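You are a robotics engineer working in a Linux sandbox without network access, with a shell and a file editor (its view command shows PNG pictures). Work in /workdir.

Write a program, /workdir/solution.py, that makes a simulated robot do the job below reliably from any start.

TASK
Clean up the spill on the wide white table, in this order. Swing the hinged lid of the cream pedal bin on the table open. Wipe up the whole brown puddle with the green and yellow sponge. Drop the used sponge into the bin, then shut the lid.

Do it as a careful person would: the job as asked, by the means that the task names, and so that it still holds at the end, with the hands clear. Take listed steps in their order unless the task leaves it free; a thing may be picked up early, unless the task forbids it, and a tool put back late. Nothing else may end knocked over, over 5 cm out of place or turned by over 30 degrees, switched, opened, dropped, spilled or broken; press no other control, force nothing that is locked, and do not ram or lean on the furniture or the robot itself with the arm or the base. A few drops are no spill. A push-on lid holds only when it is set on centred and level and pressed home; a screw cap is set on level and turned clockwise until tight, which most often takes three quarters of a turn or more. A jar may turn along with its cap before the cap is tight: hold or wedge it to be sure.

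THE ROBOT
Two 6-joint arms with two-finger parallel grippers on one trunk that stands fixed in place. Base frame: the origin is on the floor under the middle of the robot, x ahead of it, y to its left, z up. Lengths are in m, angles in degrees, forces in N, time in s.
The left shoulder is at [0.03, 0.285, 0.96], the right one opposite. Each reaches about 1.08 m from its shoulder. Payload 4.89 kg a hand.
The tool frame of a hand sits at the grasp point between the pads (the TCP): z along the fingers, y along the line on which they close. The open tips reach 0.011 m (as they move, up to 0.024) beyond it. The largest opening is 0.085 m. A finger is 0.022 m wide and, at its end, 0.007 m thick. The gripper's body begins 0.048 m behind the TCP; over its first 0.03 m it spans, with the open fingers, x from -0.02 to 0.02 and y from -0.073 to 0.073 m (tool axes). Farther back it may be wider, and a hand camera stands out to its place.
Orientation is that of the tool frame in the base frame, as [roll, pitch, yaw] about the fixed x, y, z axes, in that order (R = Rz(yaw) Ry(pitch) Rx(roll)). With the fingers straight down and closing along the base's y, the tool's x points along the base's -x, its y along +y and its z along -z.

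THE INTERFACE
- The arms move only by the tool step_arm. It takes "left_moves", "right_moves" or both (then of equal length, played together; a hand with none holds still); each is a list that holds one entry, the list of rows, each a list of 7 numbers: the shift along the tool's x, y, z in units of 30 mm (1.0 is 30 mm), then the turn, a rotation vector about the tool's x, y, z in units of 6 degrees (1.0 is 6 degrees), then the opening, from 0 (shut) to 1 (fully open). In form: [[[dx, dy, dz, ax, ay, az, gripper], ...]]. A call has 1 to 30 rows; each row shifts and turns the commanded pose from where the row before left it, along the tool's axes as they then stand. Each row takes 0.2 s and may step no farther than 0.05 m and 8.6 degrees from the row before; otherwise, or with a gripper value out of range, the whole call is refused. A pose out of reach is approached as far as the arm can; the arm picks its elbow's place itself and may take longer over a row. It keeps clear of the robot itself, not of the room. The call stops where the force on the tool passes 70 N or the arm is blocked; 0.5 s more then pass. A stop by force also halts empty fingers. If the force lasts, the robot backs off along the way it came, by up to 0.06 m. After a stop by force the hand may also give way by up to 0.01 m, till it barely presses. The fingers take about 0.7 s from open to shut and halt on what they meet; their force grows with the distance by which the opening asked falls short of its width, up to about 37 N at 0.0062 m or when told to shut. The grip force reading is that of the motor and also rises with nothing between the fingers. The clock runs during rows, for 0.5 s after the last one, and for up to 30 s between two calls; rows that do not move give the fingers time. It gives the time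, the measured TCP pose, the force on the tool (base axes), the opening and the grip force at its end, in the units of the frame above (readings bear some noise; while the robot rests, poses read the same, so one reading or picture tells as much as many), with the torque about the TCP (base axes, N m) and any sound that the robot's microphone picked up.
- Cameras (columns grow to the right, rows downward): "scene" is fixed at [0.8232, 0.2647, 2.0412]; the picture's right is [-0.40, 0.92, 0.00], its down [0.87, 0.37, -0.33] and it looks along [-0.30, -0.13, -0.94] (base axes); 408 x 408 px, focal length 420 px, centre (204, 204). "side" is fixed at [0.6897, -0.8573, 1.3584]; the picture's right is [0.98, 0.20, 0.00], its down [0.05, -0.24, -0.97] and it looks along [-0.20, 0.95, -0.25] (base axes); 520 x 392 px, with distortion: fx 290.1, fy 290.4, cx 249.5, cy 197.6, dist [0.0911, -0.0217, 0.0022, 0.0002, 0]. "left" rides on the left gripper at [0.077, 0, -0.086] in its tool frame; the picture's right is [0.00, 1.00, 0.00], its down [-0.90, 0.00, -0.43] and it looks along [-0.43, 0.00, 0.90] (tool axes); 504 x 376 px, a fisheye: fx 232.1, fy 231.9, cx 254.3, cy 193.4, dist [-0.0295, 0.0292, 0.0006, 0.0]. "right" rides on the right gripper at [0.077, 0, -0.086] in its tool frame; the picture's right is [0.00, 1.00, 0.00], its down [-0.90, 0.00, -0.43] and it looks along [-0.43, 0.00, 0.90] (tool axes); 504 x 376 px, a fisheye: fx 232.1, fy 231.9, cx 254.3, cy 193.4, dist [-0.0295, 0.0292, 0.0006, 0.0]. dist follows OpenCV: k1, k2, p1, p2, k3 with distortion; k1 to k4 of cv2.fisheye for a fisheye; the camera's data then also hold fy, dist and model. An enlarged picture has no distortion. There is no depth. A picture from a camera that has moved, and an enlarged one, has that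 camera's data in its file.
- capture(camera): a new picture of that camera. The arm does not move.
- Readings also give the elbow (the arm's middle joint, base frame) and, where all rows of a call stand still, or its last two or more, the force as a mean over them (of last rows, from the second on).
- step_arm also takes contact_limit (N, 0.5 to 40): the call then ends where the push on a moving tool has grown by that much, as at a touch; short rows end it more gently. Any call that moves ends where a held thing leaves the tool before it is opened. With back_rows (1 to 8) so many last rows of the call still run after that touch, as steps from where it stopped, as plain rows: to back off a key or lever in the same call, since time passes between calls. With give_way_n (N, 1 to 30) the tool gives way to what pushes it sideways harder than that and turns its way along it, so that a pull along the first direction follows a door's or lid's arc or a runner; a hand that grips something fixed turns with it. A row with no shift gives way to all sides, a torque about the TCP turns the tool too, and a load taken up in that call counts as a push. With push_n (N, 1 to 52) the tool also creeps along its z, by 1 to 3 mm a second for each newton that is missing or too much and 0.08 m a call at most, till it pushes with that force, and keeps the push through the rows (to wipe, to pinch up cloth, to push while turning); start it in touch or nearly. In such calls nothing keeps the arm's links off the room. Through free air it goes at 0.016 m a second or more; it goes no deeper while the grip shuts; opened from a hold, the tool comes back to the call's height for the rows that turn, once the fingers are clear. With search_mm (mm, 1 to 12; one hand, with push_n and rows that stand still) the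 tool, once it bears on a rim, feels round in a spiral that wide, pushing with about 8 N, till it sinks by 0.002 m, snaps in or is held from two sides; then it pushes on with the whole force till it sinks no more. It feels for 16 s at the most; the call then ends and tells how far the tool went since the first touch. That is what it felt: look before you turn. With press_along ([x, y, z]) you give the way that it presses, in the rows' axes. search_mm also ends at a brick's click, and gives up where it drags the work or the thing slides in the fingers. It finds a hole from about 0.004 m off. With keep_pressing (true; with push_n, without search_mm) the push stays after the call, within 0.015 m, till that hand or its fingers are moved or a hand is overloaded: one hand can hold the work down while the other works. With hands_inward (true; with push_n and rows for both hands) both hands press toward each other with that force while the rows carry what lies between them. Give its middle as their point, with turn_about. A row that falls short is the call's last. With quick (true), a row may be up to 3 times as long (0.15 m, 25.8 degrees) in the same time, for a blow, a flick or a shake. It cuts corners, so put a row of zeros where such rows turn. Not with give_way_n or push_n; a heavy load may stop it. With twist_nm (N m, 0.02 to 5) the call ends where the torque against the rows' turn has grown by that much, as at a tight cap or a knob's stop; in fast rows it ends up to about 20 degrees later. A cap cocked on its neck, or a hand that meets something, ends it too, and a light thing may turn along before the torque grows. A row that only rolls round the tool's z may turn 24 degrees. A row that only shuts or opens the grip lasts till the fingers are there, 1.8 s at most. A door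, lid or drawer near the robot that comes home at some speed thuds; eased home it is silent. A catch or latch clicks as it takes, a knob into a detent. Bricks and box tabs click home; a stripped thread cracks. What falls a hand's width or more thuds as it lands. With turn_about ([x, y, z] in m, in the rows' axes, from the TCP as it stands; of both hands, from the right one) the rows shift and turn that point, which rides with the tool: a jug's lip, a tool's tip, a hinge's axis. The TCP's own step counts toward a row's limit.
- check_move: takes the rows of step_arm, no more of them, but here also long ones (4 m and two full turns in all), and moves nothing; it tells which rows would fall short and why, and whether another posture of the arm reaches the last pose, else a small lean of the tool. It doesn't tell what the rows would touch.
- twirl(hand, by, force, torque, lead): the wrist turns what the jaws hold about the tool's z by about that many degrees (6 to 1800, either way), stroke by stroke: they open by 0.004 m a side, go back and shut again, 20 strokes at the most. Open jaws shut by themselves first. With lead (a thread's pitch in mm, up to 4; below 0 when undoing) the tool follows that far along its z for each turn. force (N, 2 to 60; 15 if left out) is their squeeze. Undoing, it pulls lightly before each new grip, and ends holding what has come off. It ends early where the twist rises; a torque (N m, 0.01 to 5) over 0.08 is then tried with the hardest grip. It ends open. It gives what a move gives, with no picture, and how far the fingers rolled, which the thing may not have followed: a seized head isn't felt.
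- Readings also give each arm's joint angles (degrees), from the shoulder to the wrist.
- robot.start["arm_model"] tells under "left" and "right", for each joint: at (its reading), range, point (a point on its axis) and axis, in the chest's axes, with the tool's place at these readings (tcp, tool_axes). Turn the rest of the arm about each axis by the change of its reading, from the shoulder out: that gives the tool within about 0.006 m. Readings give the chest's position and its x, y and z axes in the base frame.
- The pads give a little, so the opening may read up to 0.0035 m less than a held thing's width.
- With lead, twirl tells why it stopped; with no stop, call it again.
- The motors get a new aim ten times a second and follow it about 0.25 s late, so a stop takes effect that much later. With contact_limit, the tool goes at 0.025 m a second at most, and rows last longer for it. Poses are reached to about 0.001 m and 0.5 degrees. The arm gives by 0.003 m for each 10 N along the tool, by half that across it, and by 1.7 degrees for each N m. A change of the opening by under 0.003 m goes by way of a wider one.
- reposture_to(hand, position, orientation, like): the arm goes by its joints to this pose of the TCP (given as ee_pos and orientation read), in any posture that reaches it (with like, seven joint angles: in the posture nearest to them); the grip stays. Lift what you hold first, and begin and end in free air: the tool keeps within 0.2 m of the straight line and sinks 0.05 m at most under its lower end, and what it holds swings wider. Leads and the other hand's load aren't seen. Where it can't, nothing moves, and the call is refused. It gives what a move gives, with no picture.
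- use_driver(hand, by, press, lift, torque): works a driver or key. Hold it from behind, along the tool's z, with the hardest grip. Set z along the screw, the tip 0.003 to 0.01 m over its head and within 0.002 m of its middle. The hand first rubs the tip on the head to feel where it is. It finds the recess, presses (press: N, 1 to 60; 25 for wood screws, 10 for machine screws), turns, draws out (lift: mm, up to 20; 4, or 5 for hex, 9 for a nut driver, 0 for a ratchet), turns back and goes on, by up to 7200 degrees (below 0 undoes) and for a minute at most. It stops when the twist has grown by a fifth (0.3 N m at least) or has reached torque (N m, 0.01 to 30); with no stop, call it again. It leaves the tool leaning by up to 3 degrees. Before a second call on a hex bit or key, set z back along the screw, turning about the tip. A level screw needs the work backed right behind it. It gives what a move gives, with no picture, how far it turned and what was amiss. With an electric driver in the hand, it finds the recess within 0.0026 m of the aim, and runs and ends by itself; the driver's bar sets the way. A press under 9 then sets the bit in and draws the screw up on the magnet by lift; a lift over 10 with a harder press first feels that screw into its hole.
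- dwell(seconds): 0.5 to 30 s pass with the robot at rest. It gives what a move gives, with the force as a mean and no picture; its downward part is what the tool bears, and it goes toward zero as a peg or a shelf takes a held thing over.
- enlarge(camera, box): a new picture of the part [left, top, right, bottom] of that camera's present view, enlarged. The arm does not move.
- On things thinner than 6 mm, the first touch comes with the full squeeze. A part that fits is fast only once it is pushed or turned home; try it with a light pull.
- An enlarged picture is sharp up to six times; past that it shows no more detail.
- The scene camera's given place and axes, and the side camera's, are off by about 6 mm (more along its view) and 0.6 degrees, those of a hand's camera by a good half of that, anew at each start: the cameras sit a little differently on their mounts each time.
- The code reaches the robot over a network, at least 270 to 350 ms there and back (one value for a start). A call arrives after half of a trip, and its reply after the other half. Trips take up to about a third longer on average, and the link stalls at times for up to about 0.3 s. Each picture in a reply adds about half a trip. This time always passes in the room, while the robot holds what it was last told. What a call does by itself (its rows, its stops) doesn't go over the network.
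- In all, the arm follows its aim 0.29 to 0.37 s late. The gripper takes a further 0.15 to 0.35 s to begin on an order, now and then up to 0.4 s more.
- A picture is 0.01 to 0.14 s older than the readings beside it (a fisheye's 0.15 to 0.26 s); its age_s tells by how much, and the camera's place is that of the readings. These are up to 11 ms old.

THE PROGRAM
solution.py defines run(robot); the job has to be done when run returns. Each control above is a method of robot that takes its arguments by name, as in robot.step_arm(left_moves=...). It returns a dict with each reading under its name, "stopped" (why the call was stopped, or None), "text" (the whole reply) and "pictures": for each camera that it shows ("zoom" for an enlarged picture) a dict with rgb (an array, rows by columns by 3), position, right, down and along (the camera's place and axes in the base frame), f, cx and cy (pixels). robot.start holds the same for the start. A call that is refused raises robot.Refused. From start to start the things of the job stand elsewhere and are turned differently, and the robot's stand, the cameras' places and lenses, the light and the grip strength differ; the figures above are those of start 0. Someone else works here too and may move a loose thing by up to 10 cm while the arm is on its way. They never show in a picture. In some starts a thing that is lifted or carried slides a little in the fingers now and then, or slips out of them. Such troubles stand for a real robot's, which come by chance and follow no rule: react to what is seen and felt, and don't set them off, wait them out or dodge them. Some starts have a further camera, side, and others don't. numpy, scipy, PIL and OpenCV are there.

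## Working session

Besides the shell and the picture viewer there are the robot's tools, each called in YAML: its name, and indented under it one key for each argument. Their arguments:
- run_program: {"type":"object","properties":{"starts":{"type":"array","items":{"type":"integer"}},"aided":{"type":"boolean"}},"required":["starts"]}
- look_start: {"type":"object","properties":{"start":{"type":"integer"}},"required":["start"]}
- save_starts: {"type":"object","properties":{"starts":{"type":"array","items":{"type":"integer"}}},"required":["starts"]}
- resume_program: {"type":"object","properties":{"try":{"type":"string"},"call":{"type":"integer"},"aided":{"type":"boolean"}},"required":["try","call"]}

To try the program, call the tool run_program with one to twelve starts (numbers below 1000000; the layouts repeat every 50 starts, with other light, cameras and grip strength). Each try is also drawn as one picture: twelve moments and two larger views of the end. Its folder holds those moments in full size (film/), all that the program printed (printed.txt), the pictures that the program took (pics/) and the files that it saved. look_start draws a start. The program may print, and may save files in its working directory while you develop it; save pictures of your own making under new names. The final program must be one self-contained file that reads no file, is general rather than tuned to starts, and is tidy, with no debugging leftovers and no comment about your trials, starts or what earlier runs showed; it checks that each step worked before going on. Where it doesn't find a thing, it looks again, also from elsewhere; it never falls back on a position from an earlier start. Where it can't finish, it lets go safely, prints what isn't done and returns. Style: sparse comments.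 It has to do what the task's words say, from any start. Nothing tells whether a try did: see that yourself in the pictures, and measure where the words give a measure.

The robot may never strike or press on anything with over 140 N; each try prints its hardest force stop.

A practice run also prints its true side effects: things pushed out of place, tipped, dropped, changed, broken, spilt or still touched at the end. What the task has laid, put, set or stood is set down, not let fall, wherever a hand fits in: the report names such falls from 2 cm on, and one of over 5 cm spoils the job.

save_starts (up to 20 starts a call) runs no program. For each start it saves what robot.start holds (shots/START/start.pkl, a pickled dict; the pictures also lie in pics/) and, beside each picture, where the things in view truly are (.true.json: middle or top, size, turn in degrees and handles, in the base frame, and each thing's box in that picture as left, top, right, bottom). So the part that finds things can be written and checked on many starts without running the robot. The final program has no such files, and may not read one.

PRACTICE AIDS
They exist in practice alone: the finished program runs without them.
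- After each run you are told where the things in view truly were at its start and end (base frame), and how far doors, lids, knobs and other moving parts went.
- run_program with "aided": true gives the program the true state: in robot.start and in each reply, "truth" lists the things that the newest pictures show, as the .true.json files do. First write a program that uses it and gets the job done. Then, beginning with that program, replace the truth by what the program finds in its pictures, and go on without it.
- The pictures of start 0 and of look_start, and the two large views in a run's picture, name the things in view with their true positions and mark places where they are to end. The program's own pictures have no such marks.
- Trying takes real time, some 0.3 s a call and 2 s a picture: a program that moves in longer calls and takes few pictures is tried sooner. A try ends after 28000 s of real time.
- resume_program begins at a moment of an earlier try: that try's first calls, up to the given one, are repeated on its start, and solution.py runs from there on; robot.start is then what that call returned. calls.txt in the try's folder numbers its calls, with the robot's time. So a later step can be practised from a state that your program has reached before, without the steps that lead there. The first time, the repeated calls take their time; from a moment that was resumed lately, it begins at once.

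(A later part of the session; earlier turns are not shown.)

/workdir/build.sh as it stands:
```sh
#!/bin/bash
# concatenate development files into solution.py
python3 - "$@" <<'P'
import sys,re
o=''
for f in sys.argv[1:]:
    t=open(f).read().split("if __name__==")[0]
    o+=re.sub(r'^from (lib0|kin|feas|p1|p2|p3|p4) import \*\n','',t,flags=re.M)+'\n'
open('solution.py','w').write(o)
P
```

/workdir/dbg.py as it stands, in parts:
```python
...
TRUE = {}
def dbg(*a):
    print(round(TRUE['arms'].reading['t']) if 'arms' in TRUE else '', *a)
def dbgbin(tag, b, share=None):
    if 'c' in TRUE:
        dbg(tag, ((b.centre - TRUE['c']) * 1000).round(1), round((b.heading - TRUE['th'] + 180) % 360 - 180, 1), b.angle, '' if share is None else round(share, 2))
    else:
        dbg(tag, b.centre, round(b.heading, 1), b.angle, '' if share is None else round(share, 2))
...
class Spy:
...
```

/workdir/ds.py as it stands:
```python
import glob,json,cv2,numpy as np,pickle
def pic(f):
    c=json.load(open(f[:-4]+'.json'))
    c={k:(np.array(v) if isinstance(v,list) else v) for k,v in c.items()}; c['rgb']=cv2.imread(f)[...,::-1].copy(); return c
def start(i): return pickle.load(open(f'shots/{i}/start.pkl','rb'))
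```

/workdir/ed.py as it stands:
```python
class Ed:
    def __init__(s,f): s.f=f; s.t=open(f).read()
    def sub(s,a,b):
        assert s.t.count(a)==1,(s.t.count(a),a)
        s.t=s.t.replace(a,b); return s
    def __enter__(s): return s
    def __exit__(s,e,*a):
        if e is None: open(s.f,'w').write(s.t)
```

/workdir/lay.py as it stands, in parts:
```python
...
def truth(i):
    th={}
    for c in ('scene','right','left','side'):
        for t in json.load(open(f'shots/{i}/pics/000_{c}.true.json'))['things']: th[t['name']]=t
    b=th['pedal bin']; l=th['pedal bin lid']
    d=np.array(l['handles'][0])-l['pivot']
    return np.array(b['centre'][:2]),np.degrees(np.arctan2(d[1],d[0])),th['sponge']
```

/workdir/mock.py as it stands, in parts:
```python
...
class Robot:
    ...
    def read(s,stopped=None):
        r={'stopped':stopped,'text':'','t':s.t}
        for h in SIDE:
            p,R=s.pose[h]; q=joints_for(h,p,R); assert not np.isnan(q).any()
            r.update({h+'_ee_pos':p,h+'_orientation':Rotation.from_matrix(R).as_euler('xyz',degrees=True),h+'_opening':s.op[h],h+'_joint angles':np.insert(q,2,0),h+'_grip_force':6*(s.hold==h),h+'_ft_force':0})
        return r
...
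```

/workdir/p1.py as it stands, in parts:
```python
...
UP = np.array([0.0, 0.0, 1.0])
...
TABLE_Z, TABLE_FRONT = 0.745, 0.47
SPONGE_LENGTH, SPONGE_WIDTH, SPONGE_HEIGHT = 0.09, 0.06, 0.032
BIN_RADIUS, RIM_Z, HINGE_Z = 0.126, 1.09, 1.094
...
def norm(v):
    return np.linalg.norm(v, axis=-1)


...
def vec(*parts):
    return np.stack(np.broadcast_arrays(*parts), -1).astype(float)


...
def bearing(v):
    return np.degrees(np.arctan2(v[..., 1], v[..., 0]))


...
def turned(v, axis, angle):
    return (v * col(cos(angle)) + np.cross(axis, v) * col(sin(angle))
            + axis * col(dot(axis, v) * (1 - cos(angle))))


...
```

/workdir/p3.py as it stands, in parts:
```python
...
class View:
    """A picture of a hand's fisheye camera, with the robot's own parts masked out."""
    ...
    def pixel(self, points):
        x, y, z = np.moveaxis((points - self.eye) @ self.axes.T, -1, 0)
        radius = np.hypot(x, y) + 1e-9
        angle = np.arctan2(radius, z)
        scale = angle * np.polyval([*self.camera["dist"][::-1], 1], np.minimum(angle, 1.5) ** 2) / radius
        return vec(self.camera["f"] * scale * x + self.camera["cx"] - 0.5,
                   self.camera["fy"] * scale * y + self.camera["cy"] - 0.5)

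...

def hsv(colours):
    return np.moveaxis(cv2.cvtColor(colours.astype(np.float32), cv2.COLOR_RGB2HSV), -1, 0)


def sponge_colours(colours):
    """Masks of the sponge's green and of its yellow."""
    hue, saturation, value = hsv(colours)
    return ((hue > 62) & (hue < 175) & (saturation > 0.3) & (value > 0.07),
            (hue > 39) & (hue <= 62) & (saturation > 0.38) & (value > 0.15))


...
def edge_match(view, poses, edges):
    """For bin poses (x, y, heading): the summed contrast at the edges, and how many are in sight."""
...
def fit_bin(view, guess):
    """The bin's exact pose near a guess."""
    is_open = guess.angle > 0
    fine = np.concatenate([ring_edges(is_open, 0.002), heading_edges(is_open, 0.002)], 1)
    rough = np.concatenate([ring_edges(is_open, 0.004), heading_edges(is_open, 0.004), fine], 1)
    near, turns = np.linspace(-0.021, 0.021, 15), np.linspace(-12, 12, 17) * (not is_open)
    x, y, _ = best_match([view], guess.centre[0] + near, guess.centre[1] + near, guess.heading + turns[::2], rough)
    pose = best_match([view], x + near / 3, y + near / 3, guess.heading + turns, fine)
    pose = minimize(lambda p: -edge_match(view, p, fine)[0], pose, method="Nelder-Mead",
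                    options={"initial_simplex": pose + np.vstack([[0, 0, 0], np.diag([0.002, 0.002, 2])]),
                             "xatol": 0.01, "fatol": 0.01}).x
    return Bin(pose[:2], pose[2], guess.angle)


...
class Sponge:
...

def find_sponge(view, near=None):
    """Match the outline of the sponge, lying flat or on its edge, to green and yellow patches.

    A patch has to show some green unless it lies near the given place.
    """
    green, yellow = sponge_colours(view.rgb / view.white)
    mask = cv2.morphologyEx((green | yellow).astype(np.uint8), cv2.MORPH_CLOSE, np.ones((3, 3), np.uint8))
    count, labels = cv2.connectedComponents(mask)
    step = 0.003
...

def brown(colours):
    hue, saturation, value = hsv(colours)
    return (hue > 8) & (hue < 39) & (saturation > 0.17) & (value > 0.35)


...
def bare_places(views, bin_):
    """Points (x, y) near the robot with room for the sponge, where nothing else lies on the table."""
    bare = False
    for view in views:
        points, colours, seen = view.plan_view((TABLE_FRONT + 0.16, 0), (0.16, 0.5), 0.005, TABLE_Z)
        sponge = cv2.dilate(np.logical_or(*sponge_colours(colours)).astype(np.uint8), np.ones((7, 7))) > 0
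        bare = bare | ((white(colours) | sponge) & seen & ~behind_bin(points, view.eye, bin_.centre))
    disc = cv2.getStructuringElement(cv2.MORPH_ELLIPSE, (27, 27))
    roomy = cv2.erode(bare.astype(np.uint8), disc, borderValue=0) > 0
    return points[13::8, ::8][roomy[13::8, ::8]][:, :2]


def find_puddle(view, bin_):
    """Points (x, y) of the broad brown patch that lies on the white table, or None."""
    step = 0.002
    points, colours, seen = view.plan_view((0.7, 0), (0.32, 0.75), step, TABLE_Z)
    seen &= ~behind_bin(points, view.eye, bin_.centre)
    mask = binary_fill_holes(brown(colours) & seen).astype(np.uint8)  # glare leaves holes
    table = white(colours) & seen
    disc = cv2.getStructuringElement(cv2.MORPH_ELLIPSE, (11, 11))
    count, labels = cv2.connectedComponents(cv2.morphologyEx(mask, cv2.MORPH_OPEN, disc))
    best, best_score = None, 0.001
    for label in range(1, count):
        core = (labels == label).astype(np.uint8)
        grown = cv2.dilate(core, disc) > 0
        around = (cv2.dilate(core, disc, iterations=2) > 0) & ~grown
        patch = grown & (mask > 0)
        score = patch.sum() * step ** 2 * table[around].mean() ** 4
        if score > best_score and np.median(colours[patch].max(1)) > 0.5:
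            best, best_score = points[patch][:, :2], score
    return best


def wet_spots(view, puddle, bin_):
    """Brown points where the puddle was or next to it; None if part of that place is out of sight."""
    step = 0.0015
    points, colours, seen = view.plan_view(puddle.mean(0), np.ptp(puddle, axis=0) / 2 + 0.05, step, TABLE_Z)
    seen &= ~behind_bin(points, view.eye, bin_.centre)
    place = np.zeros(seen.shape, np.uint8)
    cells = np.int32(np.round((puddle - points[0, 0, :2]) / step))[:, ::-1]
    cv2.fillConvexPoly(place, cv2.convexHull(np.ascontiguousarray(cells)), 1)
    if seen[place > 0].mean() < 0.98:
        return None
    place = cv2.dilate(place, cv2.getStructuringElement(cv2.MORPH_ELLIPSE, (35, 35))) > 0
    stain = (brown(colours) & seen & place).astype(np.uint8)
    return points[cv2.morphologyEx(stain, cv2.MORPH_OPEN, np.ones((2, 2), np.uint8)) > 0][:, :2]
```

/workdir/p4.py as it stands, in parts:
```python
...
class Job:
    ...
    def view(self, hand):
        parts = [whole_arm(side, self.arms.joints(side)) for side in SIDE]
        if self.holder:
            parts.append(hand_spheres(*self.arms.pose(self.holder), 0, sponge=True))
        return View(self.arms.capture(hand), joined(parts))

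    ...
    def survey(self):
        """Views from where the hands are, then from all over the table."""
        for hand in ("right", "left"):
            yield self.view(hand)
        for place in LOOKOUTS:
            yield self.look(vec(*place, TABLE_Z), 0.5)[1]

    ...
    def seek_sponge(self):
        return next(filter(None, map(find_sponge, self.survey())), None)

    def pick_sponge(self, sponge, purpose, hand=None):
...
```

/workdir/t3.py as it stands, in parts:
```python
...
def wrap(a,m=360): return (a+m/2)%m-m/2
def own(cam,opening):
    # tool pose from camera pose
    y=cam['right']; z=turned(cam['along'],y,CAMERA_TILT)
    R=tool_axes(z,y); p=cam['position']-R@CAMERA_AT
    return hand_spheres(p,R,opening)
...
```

View /workdir/v/m.png

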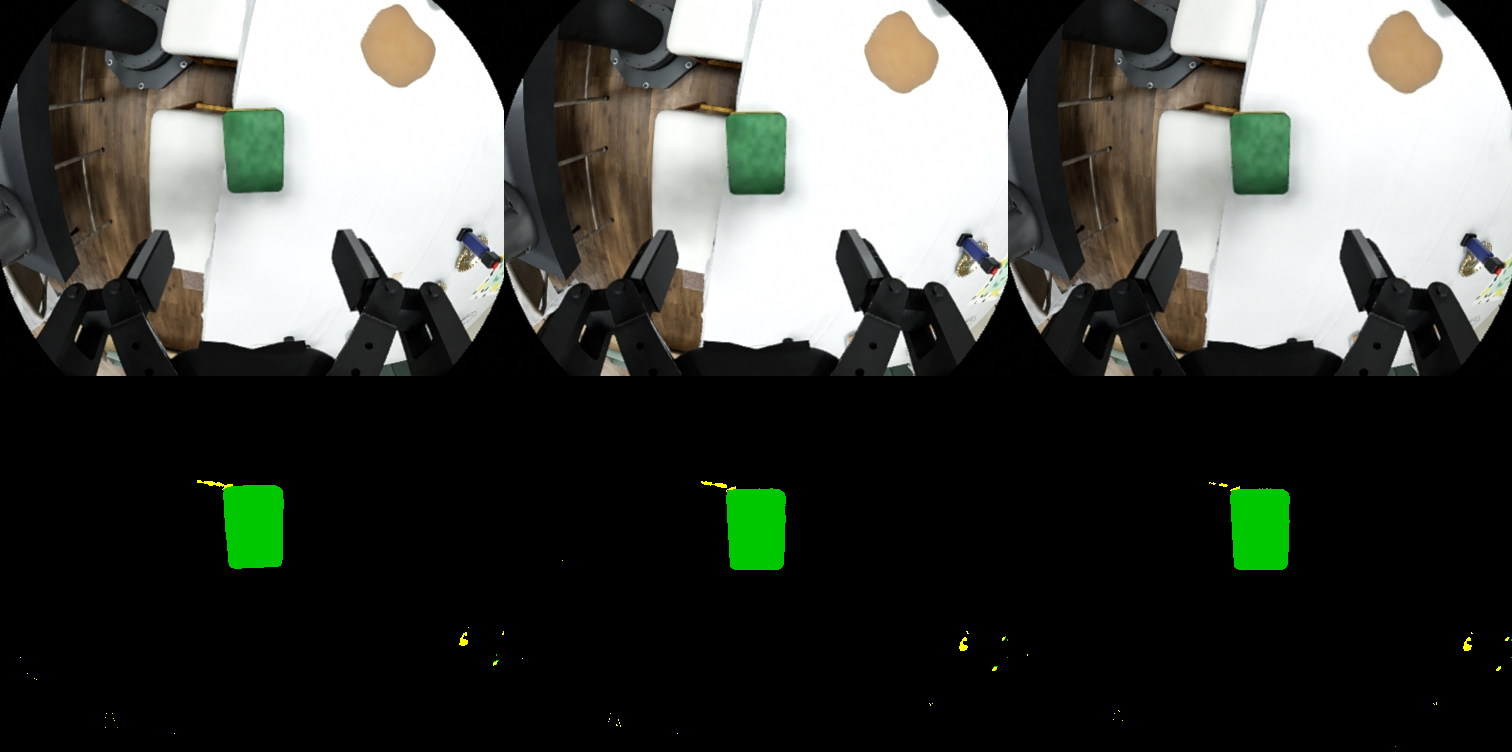

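View /workdir/v/m2.png

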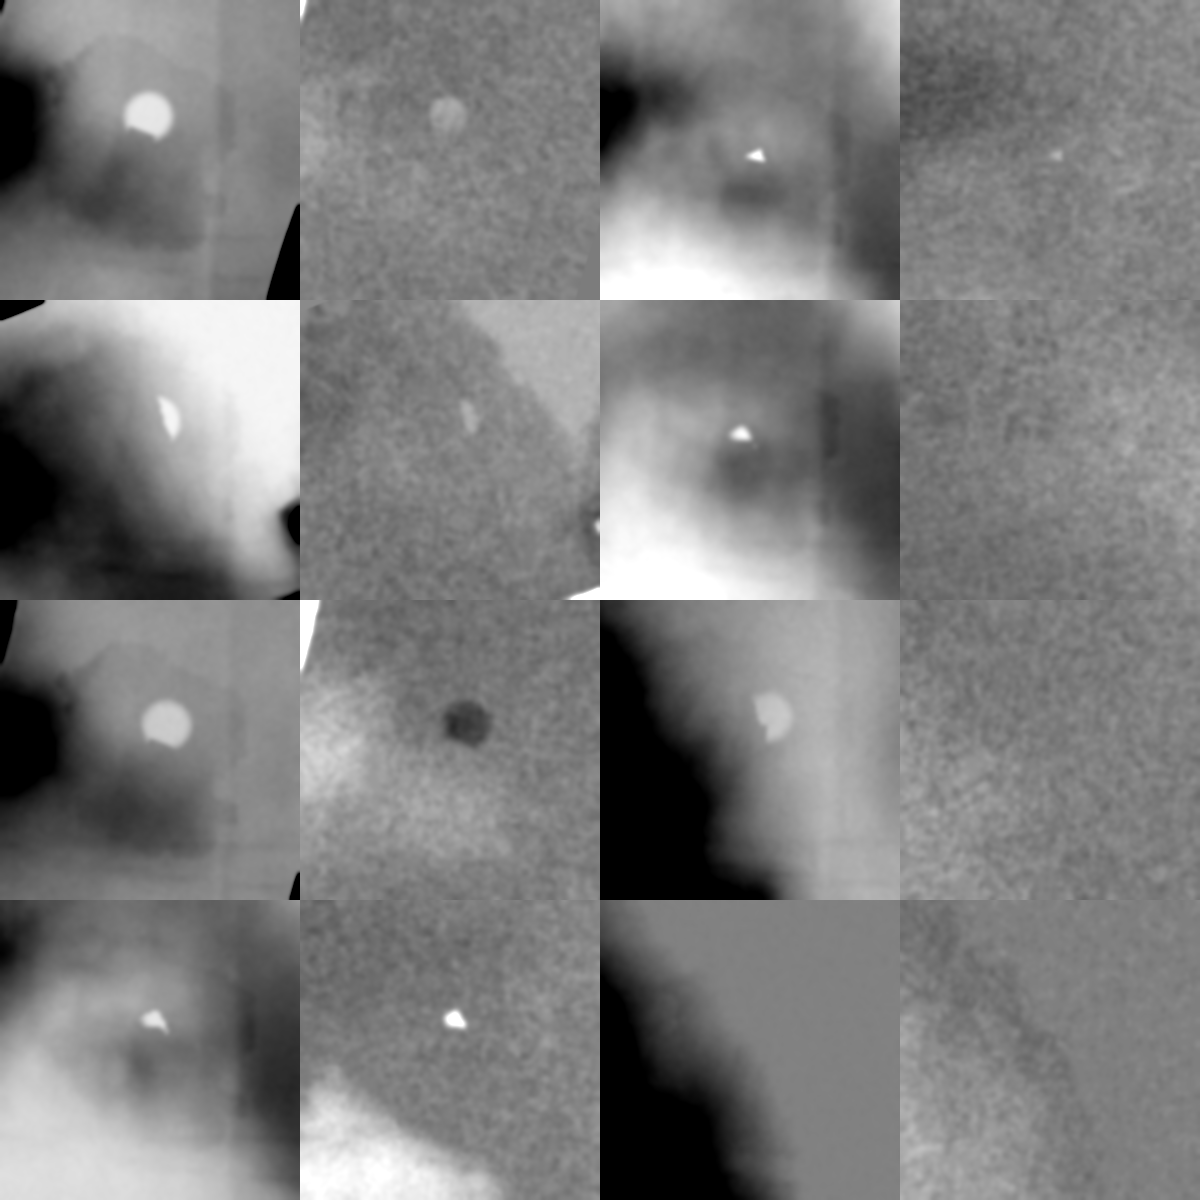

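```bash
cd /workdir && python3 - <<'E'
t=open('p3.py').read()
a=t.index('def find_sponge('); b=t.index('def brown(')
t=t[:a]+'''def sponge_sized_patches(view, mask):
    """Patches without their thin spurs, each with its place on the table and how solid it is."""
    count, labels = cv2.connectedComponents(cv2.morphologyEx(np.uint8(mask), cv2.MORPH_CLOSE, disc(1)))
    step = 0.003
    grid = vec(*np.meshgrid(np.arange(0.4, 1.1, step), np.arange(-0.9, 0.9, step)), TABLE_Z + 0.02)
    on_table = map_coordinates(labels, np.moveaxis(view.pixel(grid), -1, 0)[::-1], order=0)
    areas = np.bincount(on_table.ravel(), minlength=count) * step ** 2
    for label in np.flatnonzero((areas > 0.002) & (areas < 0.016)):
        whole = np.uint8(labels == label)
        patch = cv2.morphologyEx(whole, cv2.MORPH_OPEN, disc(cv2.distanceTransform(whole, cv2.DIST_L2, 3).max() / 4)) > 0
        corners = np.argwhere(patch)[:, None, ::-1] + [(-0.5, -0.5), (-0.5, 0.5), (0.5, -0.5), (0.5, 0.5)]
        outline = cv2.convexHull(np.float32(corners).reshape(-1, 2))
        solid = min(1, patch.sum() ** 2 / whole.sum() / cv2.contourArea(outline) / 0.95)
        yield patch, outline, grid[on_table == label].mean(0)[:2], solid


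def fit_box(view, outline, middle, width, bottom, top):
    """The overlap of the outline with the best-placed box of the sponge's length, and that box's pose."""
    corners = np.array([(x * (SPONGE_LENGTH - 0.002), y * (width - 0.001), z)
                        for x in (-0.5, 0.5) for y in (-0.5, 0.5) for z in (bottom, top)])

    def misfit(pose):
        box = vec(*pose[:2], TABLE_Z) + turned(corners, UP, pose[2])
        hull = cv2.convexHull(np.float32(view.pixel(box)))
        shared = cv2.intersectConvexConvex(hull, outline)[0]
        return -shared / (cv2.contourArea(hull) + cv2.contourArea(outline) - shared)

    best = min((refine(misfit, [*middle, heading], [0.005, 0.005, 15]) for heading in (0, 45, 90, 135)), key=misfit)
    return -misfit(best), best


def find_sponge(view, near=None):
    """Match the sponge, lying flat or on its edge, or else its green layer alone, to coloured patches.

    A patch has to show some green unless it lies near the given place.
    """
    green, yellow = sponge_colours(view.rgb / view.white)
    shapes = [(green | yellow, SPONGE_WIDTH, 0, SPONGE_HEIGHT, 0), (green | yellow, SPONGE_HEIGHT, 0, SPONGE_WIDTH, 0.04),
              (green, SPONGE_WIDTH, SPONGE_HEIGHT - GREEN_LAYER, SPONGE_HEIGHT, 0.08)]
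    best, best_score = None, 0.75
    for mask, width, bottom, top, handicap in shapes:
        for patch, outline, middle, solid in sponge_sized_patches(view, mask):
            if green[patch].mean() > 0.04 or (near is not None and norm(middle - near) < 0.04):
                overlap, pose = fit_box(view, outline, middle, width, bottom, top)
                score = overlap * solid - handicap
                if 'LOG' in globals(): LOG.append((score, pose, width, bottom))
                if score > best_score:
                    best, best_score = Sponge(pose[:2], pose[2], width, top), score
    return best


'''+t[b:]
open('p3.py','w').write(t)
from ed import Ed
with Ed('p3.py') as e:
    e.sub('''def hsv(colours):''','''def disc(radius):
    return cv2.getStructuringElement(cv2.MORPH_ELLIPSE, (2 * int(radius) + 1,) * 2)


def refine(misfit, start, steps):
    simplex = start + np.vstack([np.zeros(len(steps)), np.diag(steps)])
    return minimize(misfit, start, method="Nelder-Mead",
                    options={"initial_simplex": simplex, "xatol": 0.02, "fatol": 1e-3}).x


def hsv(colours):''')
    e.sub('''    pose = minimize(lambda p: -edge_match(view, p, fine)[0], pose, method="Nelder-Mead",
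                    options={"initial_simplex": pose + np.vstack([[0, 0, 0], np.diag([0.002, 0.002, 2])]),
                             "xatol": 0.01, "fatol": 0.01}).x
''','''    pose = refine(lambda p: -edge_match(view, p, fine)[0], pose, [0.002, 0.002, 2])
''')
    e.sub('''    disc = cv2.getStructuringElement(cv2.MORPH_ELLIPSE, (27, 27))
    roomy = cv2.erode(bare.astype(np.uint8), disc, borderValue=0) > 0''','''    roomy = cv2.erode(bare.astype(np.uint8), disc(13), borderValue=0) > 0''')
    e.sub('''    disc = cv2.getStructuringElement(cv2.MORPH_ELLIPSE, (11, 11))
''','')
    e.sub("cv2.MORPH_OPEN, disc))","cv2.MORPH_OPEN, disc(5)))")
    e.sub("cv2.dilate(core, disc) > 0","cv2.dilate(core, disc(5)) > 0")
    e.sub("cv2.dilate(core, disc, iterations=2)","cv2.dilate(core, disc(10))")
    e.sub("cv2.dilate(place, cv2.getStructuringElement(cv2.MORPH_ELLIPSE, (35, 35)))","cv2.dilate(place, disc(17))")
with Ed('p1.py') as e:
    e.sub("SPONGE_LENGTH, SPONGE_WIDTH, SPONGE_HEIGHT = 0.09, 0.06, 0.032","SPONGE_LENGTH, SPONGE_WIDTH, SPONGE_HEIGHT, GREEN_LAYER = 0.09, 0.06, 0.032, 0.008")
E
cat > t16.py <<'E'
from t3 import *
import p3,sys
def test(f,s,tag):
    c,th,sp=truth(s%50); k=np.array(sp['corners']); e=max([k[1]-k[0],k[2]-k[1]],key=norm); T=np.array(sp['centre'][:2])
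    cam=pic(f); v=View(cam,own(cam,0.085)); p3.LOG=[]; t=time.time(); r=find_sponge(v); t=time.time()-t
    good=[l for l in p3.LOG if norm(l[1][:2]-T)<0.04]; bad=[l for l in p3.LOG if norm(l[1][:2]-T)>=0.04]
    bb=max(bad,key=lambda l:l[0],default=None)
    return f[5:],round(float(norm(v.eye-vec(*T,TABLE_Z))),2),r and (((r.centre-T)*1000).round().tolist(),round(wrap(r.heading-bearing(e),180)),r.width),[round(float(l[0]),2) for l in good],bb and (round(float(bb[0]),2),bb[1][:2].round(2).tolist(),bb[3]),round(t,1)
for d in sorted(glob.glob('runs/013*'))[int(sys.argv[1])::2]:
    s=int(d.split('start')[1])
    for f in sorted(glob.glob(d+'/pics/*_[lr]*.png'))[2:]:
        o=test(f,s,'')
        if o[2] or o[3] or (o[4] and o[4][0]>0.55): print(*o)
E
(OMP_NUM_THREADS=1 python3 t16.py 0 > v/a.txt & OMP_NUM_THREADS=1 python3 t16.py 1 > v/b.txt; wait); cat v/a.txt v/b.txt | sed 's/013_start//; s/pics.//'
```

```text
1017/001_left.png 0.96 ([1.0, 7.0], 1, 0.06) [0.93, 0.83, 0.78] None 0.3
1017/002_right.png 0.58 ([1.0, -3.0], 0, 0.06) [0.91, 0.57, 0.81] None 0.3
1017/008_left.png 1.14 ([8.0, -3.0], -4, 0.06) [0.85, 0.65, 0.81] None 0.4
1017/009_right.png 0.76 ([1.0, -1.0], 2, 0.06) [0.93, 0.71, 0.78] None 0.4
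1017/012_left.png 0.85 ([1.0, -3.0], 2, 0.06) [0.94, 0.78, 0.77] None 0.3
1017/015_left.png 0.65 ([-1.0, -1.0], 2, 0.06) [0.95, 0.75, 0.81] None 0.3
1017/026_left.png 1.14 ([6.0, 1.0], -9, 0.06) [0.89, 0.69, 0.81] None 0.3
1017/040_left.png 0.86 ([-0.0, -2.0], 2, 0.06) [0.93, 0.79, 0.78] None 0.3
1017/041_right.png 0.76 ([1.0, -1.0], 1, 0.06) [0.92, 0.71, 0.79] None 0.4
1017/044_left.png 0.38 ([1.0, 3.0], 1, 0.06) [0.94, 0.72, 0.8] None 0.4
1017/045_right.png 0.76 ([1.0, -1.0], 2, 0.06) [0.91, 0.71, 0.78] None 0.4
1017/052_right.png 0.29 ([-2.0, 1.0], 0, 0.06) [0.92, 0.57, 0.83] None 0.2
1017/055_right.png 0.18 ([-1.0, 2.0], 0, 0.06) [0.91, 0.58, 0.82] None 0.2
1017/081_left.png 0.86 None [] (0.74, [0.59, 0.32], 0) 0.4
3024/001_left.png 0.92 ([0.0, 1.0], 3, 0.06) [0.87, 0.61, 0.77] None 0.3
3024/002_right.png 0.82 ([-5.0, -3.0], -1, 0.06) [0.9, 0.63, 0.76] None 0.3
3024/007_left.png 1.12 ([0.0, 1.0], 0, 0.06) [0.76, 0.61, 0.7] None 0.3
3024/008_right.png 0.75 ([-1.0, -7.0], -2, 0.06) [0.93, 0.76, 0.77] None 0.3
3024/011_left.png 0.76 ([1.0, 4.0], -2, 0.06) [0.94, 0.73, 0.82] None 0.3
3024/014_left.png 0.64 ([2.0, 3.0], 2, 0.06) [0.95, 0.76, 0.83] None 0.3
3024/024_left.png 1.12 ([1.0, 1.0], 0, 0.06) [0.8, 0.61, 0.7] None 0.4
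3024/037_right.png 0.75 ([-2.0, -8.0], 0, 0.06) [0.92, 0.75, 0.77] None 0.4
3024/040_left.png 0.5 ([0.0, 2.0], 2, 0.06) [0.93, 0.7, 0.81] None 0.4
3024/041_right.png 0.75 ([-1.0, -8.0], -2, 0.06) [0.94, 0.75, 0.77] None 0.4
3024/047_right.png 0.29 ([-4.0, 6.0], -2, 0.06) [0.86, 0.54, 0.77] None 0.4
3024/048_right.png 0.29 ([-4.0, 6.0], -2, 0.06) [0.86, 0.54, 0.76] None 0.3
3024/049_left.png 1.12 ([1.0, -0.0], 0, 0.06) [0.81, 0.61, 0.74] None 0.2
3024/051_right.png 0.29 ([-4.0, 5.0], -1, 0.06) [0.86, 0.54, 0.77] None 0.3
3024/053_right.png 0.29 ([-3.0, 6.0], -2, 0.06) [0.86, 0.54, 0.77] None 0.2
3024/054_left.png 1.12 ([0.0, -0.0], 0, 0.06) [0.82, 0.61, 0.74] None 0.2
3024/056_right.png 0.29 ([-4.0, 5.0], -1, 0.06) [0.87, 0.55, 0.77] None 0.2
3024/060_right.png 0.19 ([-2.0, 6.0], 0, 0.06) [0.85, 0.58, 0.76] None 0.2
3024/066_left.png 1.12 None [] (0.75, [0.58, -0.57], 0) 0.3
3024/084_right.png 0.74 ([167.0, 418.0], 55, 0.06) [] (0.79, [0.67, 0.16], 0) 0.7
5032/001_left.png 1.1 ([5.0, -1.0], -2, 0.06) [0.88, 0.82, 0.73] None 0.3
5032/002_right.png 0.94 ([-1.0, 4.0], 1, 0.06) [0.89, 0.78, 0.78] None 0.3
5032/009_left.png 1.35 ([-3.0, 1.0], -1, 0.06) [0.82, 0.6, 0.8] None 0.4
5032/010_right.png 0.69 ([-2.0, 1.0], -1, 0.06) [0.91, 0.67, 0.77] None 0.3
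5032/024_right.png 0.69 ([-1.0, 1.0], 0, 0.06) [0.91, 0.67, 0.77] None 0.4
5032/034_left.png 1.08 ([7.0, 11.0], 1, 0.06) [0.9, 0.79, 0.74] (0.25, [1.08, 0.09], 0) 0.7
5032/035_right.png 0.69 ([-1.0, 2.0], -1, 0.06) [0.91, 0.67, 0.76] None 0.3
5032/039_right.png 0.69 ([-2.0, 1.0], -1, 0.06) [0.9, 0.67, 0.76] None 0.3
5032/046_right.png 0.29 ([1.0, -2.0], 0, 0.06) [0.91, 0.56, 0.82] None 0.4
5032/049_right.png 0.18 ([2.0, -2.0], 0, 0.06) [0.91, 0.59, 0.82] None 0.3
70019/001_left.png 1.14 ([1.0, 1.0], 4, 0.06) [0.76, 0.66, 0.76] None 0.2
70019/002_right.png 1.0 None [0.65, 0.63, 0.67] None 0.3
70019/007_left.png 1.33 None [0.73, 0.58, 0.72] None 0.2
70019/008_right.png 0.86 ([3.0, 3.0], 1, 0.06) [0.9, 0.79, 0.8] None 0.2
70019/011_left.png 0.97 ([1.0, -5.0], 2, 0.06) [0.88, 0.71, 0.74] None 0.3
70019/014_left.png 1.02 ([-1.0, -5.0], 1, 0.06) [0.88, 0.68, 0.77] (0.11, [1.14, -0.04], 0) 0.6
70019/017_left.png 1.0 ([3.0, 2.0], 2, 0.06) [0.9, 0.69, 0.79] (0.13, [1.12, -0.04], 0) 0.6
70019/022_right.png 0.86 ([2.0, 3.0], -1, 0.06) [0.9, 0.78, 0.81] None 0.3
70019/032_left.png 0.98 ([4.0, -6.0], 4, 0.06) [0.8, 0.65, 0.71] None 0.3
70019/033_right.png 0.86 ([2.0, 3.0], -1, 0.06) [0.9, 0.78, 0.8] None 0.3
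70019/037_right.png 0.86 ([3.0, 3.0], 1, 0.06) [0.9, 0.79, 0.81] None 0.3
70019/043_right.png 0.29 ([1.0, 1.0], 0, 0.06) [0.92, 0.55, 0.82] None 0.3
70019/046_right.png 0.18 ([2.0, -1.0], 0, 0.06) [0.93, 0.58, 0.84] None 0.3
70019/073_left.png 0.98 None [] (0.7, [0.59, 0.39], 0) 0.3
2021/001_left.png 1.13 ([-11.0, -1.0], 0, 0.06) [0.86, 0.76, 0.74] None 0.4
2021/002_right.png 0.95 ([5.0, -1.0], 0, 0.06) [0.87, 0.8, 0.73] None 0.3
2021/007_left.png 1.31 ([-13.0, 23.0], 14, 0.06) [0.78, 0.72] (0.58, [0.72, -0.36], 0) 0.3
2021/008_right.png 0.8 ([5.0, 3.0], -1, 0.06) [0.91, 0.77, 0.77] None 0.3
2021/011_left.png 0.95 ([3.0, 1.0], -1, 0.06) [0.89, 0.7, 0.72] (0.13, [1.13, 0.06], 0) 0.7
2021/021_right.png 0.8 ([5.0, 3.0], -1, 0.06) [0.92, 0.77, 0.77] None 0.3
2021/033_right.png 0.8 ([5.0, 3.0], -1, 0.06) [0.92, 0.77, 0.77] None 0.3
2021/037_left.png 0.45 None [0.6, 0.45] (0.53, [0.75, -0.36], 0) 0.4
2021/038_right.png 0.8 ([5.0, 3.0], -1, 0.06) [0.92, 0.77, 0.78] None 0.4
2021/044_right.png 0.29 ([3.0, 1.0], 1, 0.06) [0.88, 0.55, 0.78] None 0.4
2021/047_right.png 0.18 ([3.0, 0.0], 1, 0.06) [0.88, 0.58, 0.79] None 0.4
4030/002_right.png 0.95 ([-3.0, -1.0], 1, 0.06) [0.86, 0.83, 0.79] None 0.4
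4030/007_left.png 1.14 ([2.0, 14.0], -6, 0.06) [0.76, 0.59, 0.76] None 0.4
4030/008_right.png 0.98 ([0.0, -2.0], -6, 0.06) [0.85, 0.67, 0.85] None 0.4
4030/011_left.png 0.8 ([5.0, -9.0], -2, 0.06) [0.93, 0.77, 0.79] (0.12, [1.14, 0.11], 0) 0.8
4030/014_left.png 0.81 ([6.0, -6.0], -2, 0.06) [0.9, 0.76, 0.79] None 0.4
4030/017_left.png 0.82 None [0.64, 0.57, 0.55] None 0.4
4030/022_right.png 0.98 ([-0.0, -1.0], -4, 0.06) [0.83, 0.66, 0.82] None 0.4
4030/033_right.png 0.98 ([-7.0, -9.0], -6, 0.06) [0.83, 0.66, 0.83] None 0.4
4030/036_left.png 0.36 ([-2.0, 0.0], 0, 0.06) [0.93, 0.84, 0.82] None 0.4
4030/037_right.png 0.98 ([1.0, -2.0], -6, 0.06) [0.84, 0.67, 0.84] None 0.4
4030/043_right.png 0.29 ([-0.0, -1.0], 0, 0.06) [0.92, 0.57, 0.82] None 0.4
4030/046_right.png 0.19 ([-0.0, -1.0], -1, 0.06) [0.91, 0.58, 0.83] None 0.4
4030/074_left.png 0.8 None [] (0.72, [0.7, 0.39], 0) 0.4
6038/001_left.png 1.08 ([0.0, -5.0], 1, 0.06) [0.89, 0.83, 0.71] None 0.2
6038/002_right.png 0.93 ([-6.0, 2.0], -1, 0.06) [0.9, 0.74, 0.75] None 0.3
6038/007_left.png 1.33 ([-9.0, 2.0], 1, 0.06) [0.81, 0.6, 0.79] None 0.3
6038/008_right.png 0.74 ([-3.0, -3.0], 0, 0.06) [0.9, 0.67, 0.77] None 0.3
6038/011_left.png 0.88 ([2.0, 3.0], 3, 0.06) [0.95, 0.88, 0.8] None 0.3
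6038/021_right.png 0.74 ([-4.0, -4.0], -1, 0.06) [0.9, 0.67, 0.77] None 0.3
6038/033_right.png 0.74 ([-3.0, -3.0], 0, 0.06) [0.92, 0.68, 0.77] None 0.3
6038/038_right.png 0.47 ([-2.0, 4.0], 1, 0.06) [0.94, 0.84, 0.82] None 0.3
6038/039_right.png 0.47 ([-2.0, 4.0], 1, 0.06) [0.94, 0.84, 0.83] None 0.4
6038/042_right.png 0.29 ([-3.0, -2.0], -1, 0.06) [0.9, 0.57, 0.81] None 0.3
6038/045_right.png 0.19 ([-3.0, -2.0], 0, 0.06) [0.91, 0.58, 0.82] None 0.3
6038/052_left.png 1.32 None [] (0.6, [0.78, -0.83], 0) 0.3
6038/073_left.png 0.95 ([-23.0, 663.0], 53, 0.06) [] (0.76, [0.64, 0.22], 0) 0.5
80022/002_right.png 0.97 ([3.0, 3.0], -2, 0.06) [0.94, 0.68, 0.81] None 0.2
80022/007_left.png 1.19 None [0.69, 0.57, 0.69] None 0.3
80022/008_right.png 0.97 ([-3.0, 3.0], 1, 0.06) [0.89, 0.73, 0.75] None 0.4
80022/011_left.png 0.86 ([-4.0, 8.0], 0, 0.06) [0.92, 0.84, 0.83] (0.15, [1.13, 0.04], 0) 0.8
80022/017_left.png 0.66 None [0.7, 0.7, 0.56] None 0.5
80022/022_right.png 0.97 ([-3.0, 3.0], 3, 0.06) [0.89, 0.74, 0.75] None 0.4
80022/033_right.png 0.97 ([-3.0, 3.0], 3, 0.06) [0.89, 0.74, 0.76] None 0.3
80022/036_left.png 0.39 ([2.0, -1.0], 1, 0.06) [0.94, 0.74, 0.82] None 0.3
80022/037_right.png 0.97 ([-3.0, 3.0], 1, 0.06) [0.9, 0.73, 0.75] None 0.3
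80022/043_right.png 0.29 ([1.0, 1.0], -1, 0.06) [0.89, 0.56, 0.79] None 0.3
80022/046_right.png 0.18 ([-0.0, 1.0], 0, 0.06) [0.88, 0.59, 0.79] None 0.3
80022/067_left.png 1.19 None [] (0.71, [1.05, -0.04], 0) 0.3
80022/073_left.png 0.86 None [] (0.7, [0.65, 0.41], 0) 0.6
```

```bash
cd /workdir && python3 - <<'E'
from ed import Ed
with Ed('p3.py') as e:
    e.sub("                if 'LOG' in globals(): LOG.append((score, pose, width, bottom))\n","")
with Ed('p4.py') as e:
    e.sub('''        return next(filter(None, map(find_sponge, self.survey())), None)
''','''        found = filter(None, map(find_sponge, self.survey()))
        return next((sponge for sponge in found if norm(sponge.centre - self.bin.centre) > BIN_RADIUS), None)
''')
E
cat > inj.py <<'E'
from p4 import *
# development only: lets the sponge go at chosen moments to exercise the recovery
def _inject():
    call0 = Spy.__getattr__
    def getattr2(s, name):
        call = call0(s, name)
        if name != 'step_arm': return call
        def step(**k):
            job = TRUE['job']; hand = job.holder; key = hand and hand + '_moves'
            if hand and key in k and PLAN:
                rows = k[key][0]; phase = TRUE.get('phase')
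                if 'push_n' in k: phase = 'wiping'
                if phase == PLAN[0][0] and len(rows) > 3:
                    n = max(1, int(len(rows) * PLAN.pop(0)[1])); g = rows[0][6]
                    r = call(**{**k, key: [rows[:n]]})
                    print(round(r['t']), 'INJECT', phase, np.array(r[hand + '_ee_pos']))
                    call(**{key: [[[0] * 6 + [0.95]] * 2]})
                    if phase == 'wiping': call(**{key: [[[0, 0, -1.5, 0, 0, 0, 0.95]]]})
                    r = dict(call(**{key: [[[0] * 6 + [g]] * 2]})); r['stopped'] = 'slipped'
                    return r
            return call(**k)
        return step
    Spy.__getattr__ = getattr2
    def wrap(name):
        f = getattr(Job, name)
        def g(self, *a, **k):
            TRUE['job'] = self; TRUE['phase'] = name
            try: return f(self, *a, **k)
            finally: TRUE['phase'] = None
        setattr(Job, name, g)
    for n in ('touch_table', 'carry_to_bin', 'leftovers', 'open_lid'): wrap(n)
_inject()
_run = run
def run(robot):
    global PLAN
    rng = np.random.default_rng(int(robot.start['pictures']['scene']['rgb'].sum()))
    PLAN = [[('touch_table', rng.uniform(0.2, 1)), ('carry_to_bin', rng.uniform(0.3, 0.9))],
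            [('wiping', rng.uniform(0.1, 0.9)), ('carry_to_bin', rng.uniform(0.5, 0.95))],
            [('leftovers', rng.uniform(0.3, 1)), ('carry_to_bin', rng.uniform(0.2, 0.8))]][rng.integers(3)]
    print(PLAN)
    _run(robot)
E
sed -i "s/^def dbg(\*a):/QUIET = ('darkness', 'seen', 'swung', 'lid', 'held', 'touch', 'puddle')\ndef dbg(*a):\n    if a[0] in QUIET: return/; s/^def dbgbin(tag, b, share=None):/def dbgbin(tag, b, share=None):\n    if tag != 'mean' and not b.angle: return/" dbg.py; ./build.sh p1.py p2.py p3.py dbg.py p4.py inj.py; python3 -c "import solution"; head -12 dbg.py
```

```text
np.set_printoptions(precision=3, suppress=True, linewidth=200)
TRUE = {}
QUIET = ('darkness', 'seen', 'swung', 'lid', 'held', 'touch', 'puddle')
def dbg(*a):
    if a[0] in QUIET: return
    print(round(TRUE['arms'].reading['t']) if 'arms' in TRUE else '', *a)
def dbgbin(tag, b, share=None):
    if tag != 'mean' and not b.angle: return
    if 'c' in TRUE:
        dbg(tag, ((b.centre - TRUE['c']) * 1000).round(1), round((b.heading - TRUE['th'] + 180) % 360 - 180, 1), b.angle, '' if share is None else round(share, 2))
    else:
        dbg(tag, b.centre, round(b.heading, 1), b.angle, '' if share is None else round(share, 2))
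```

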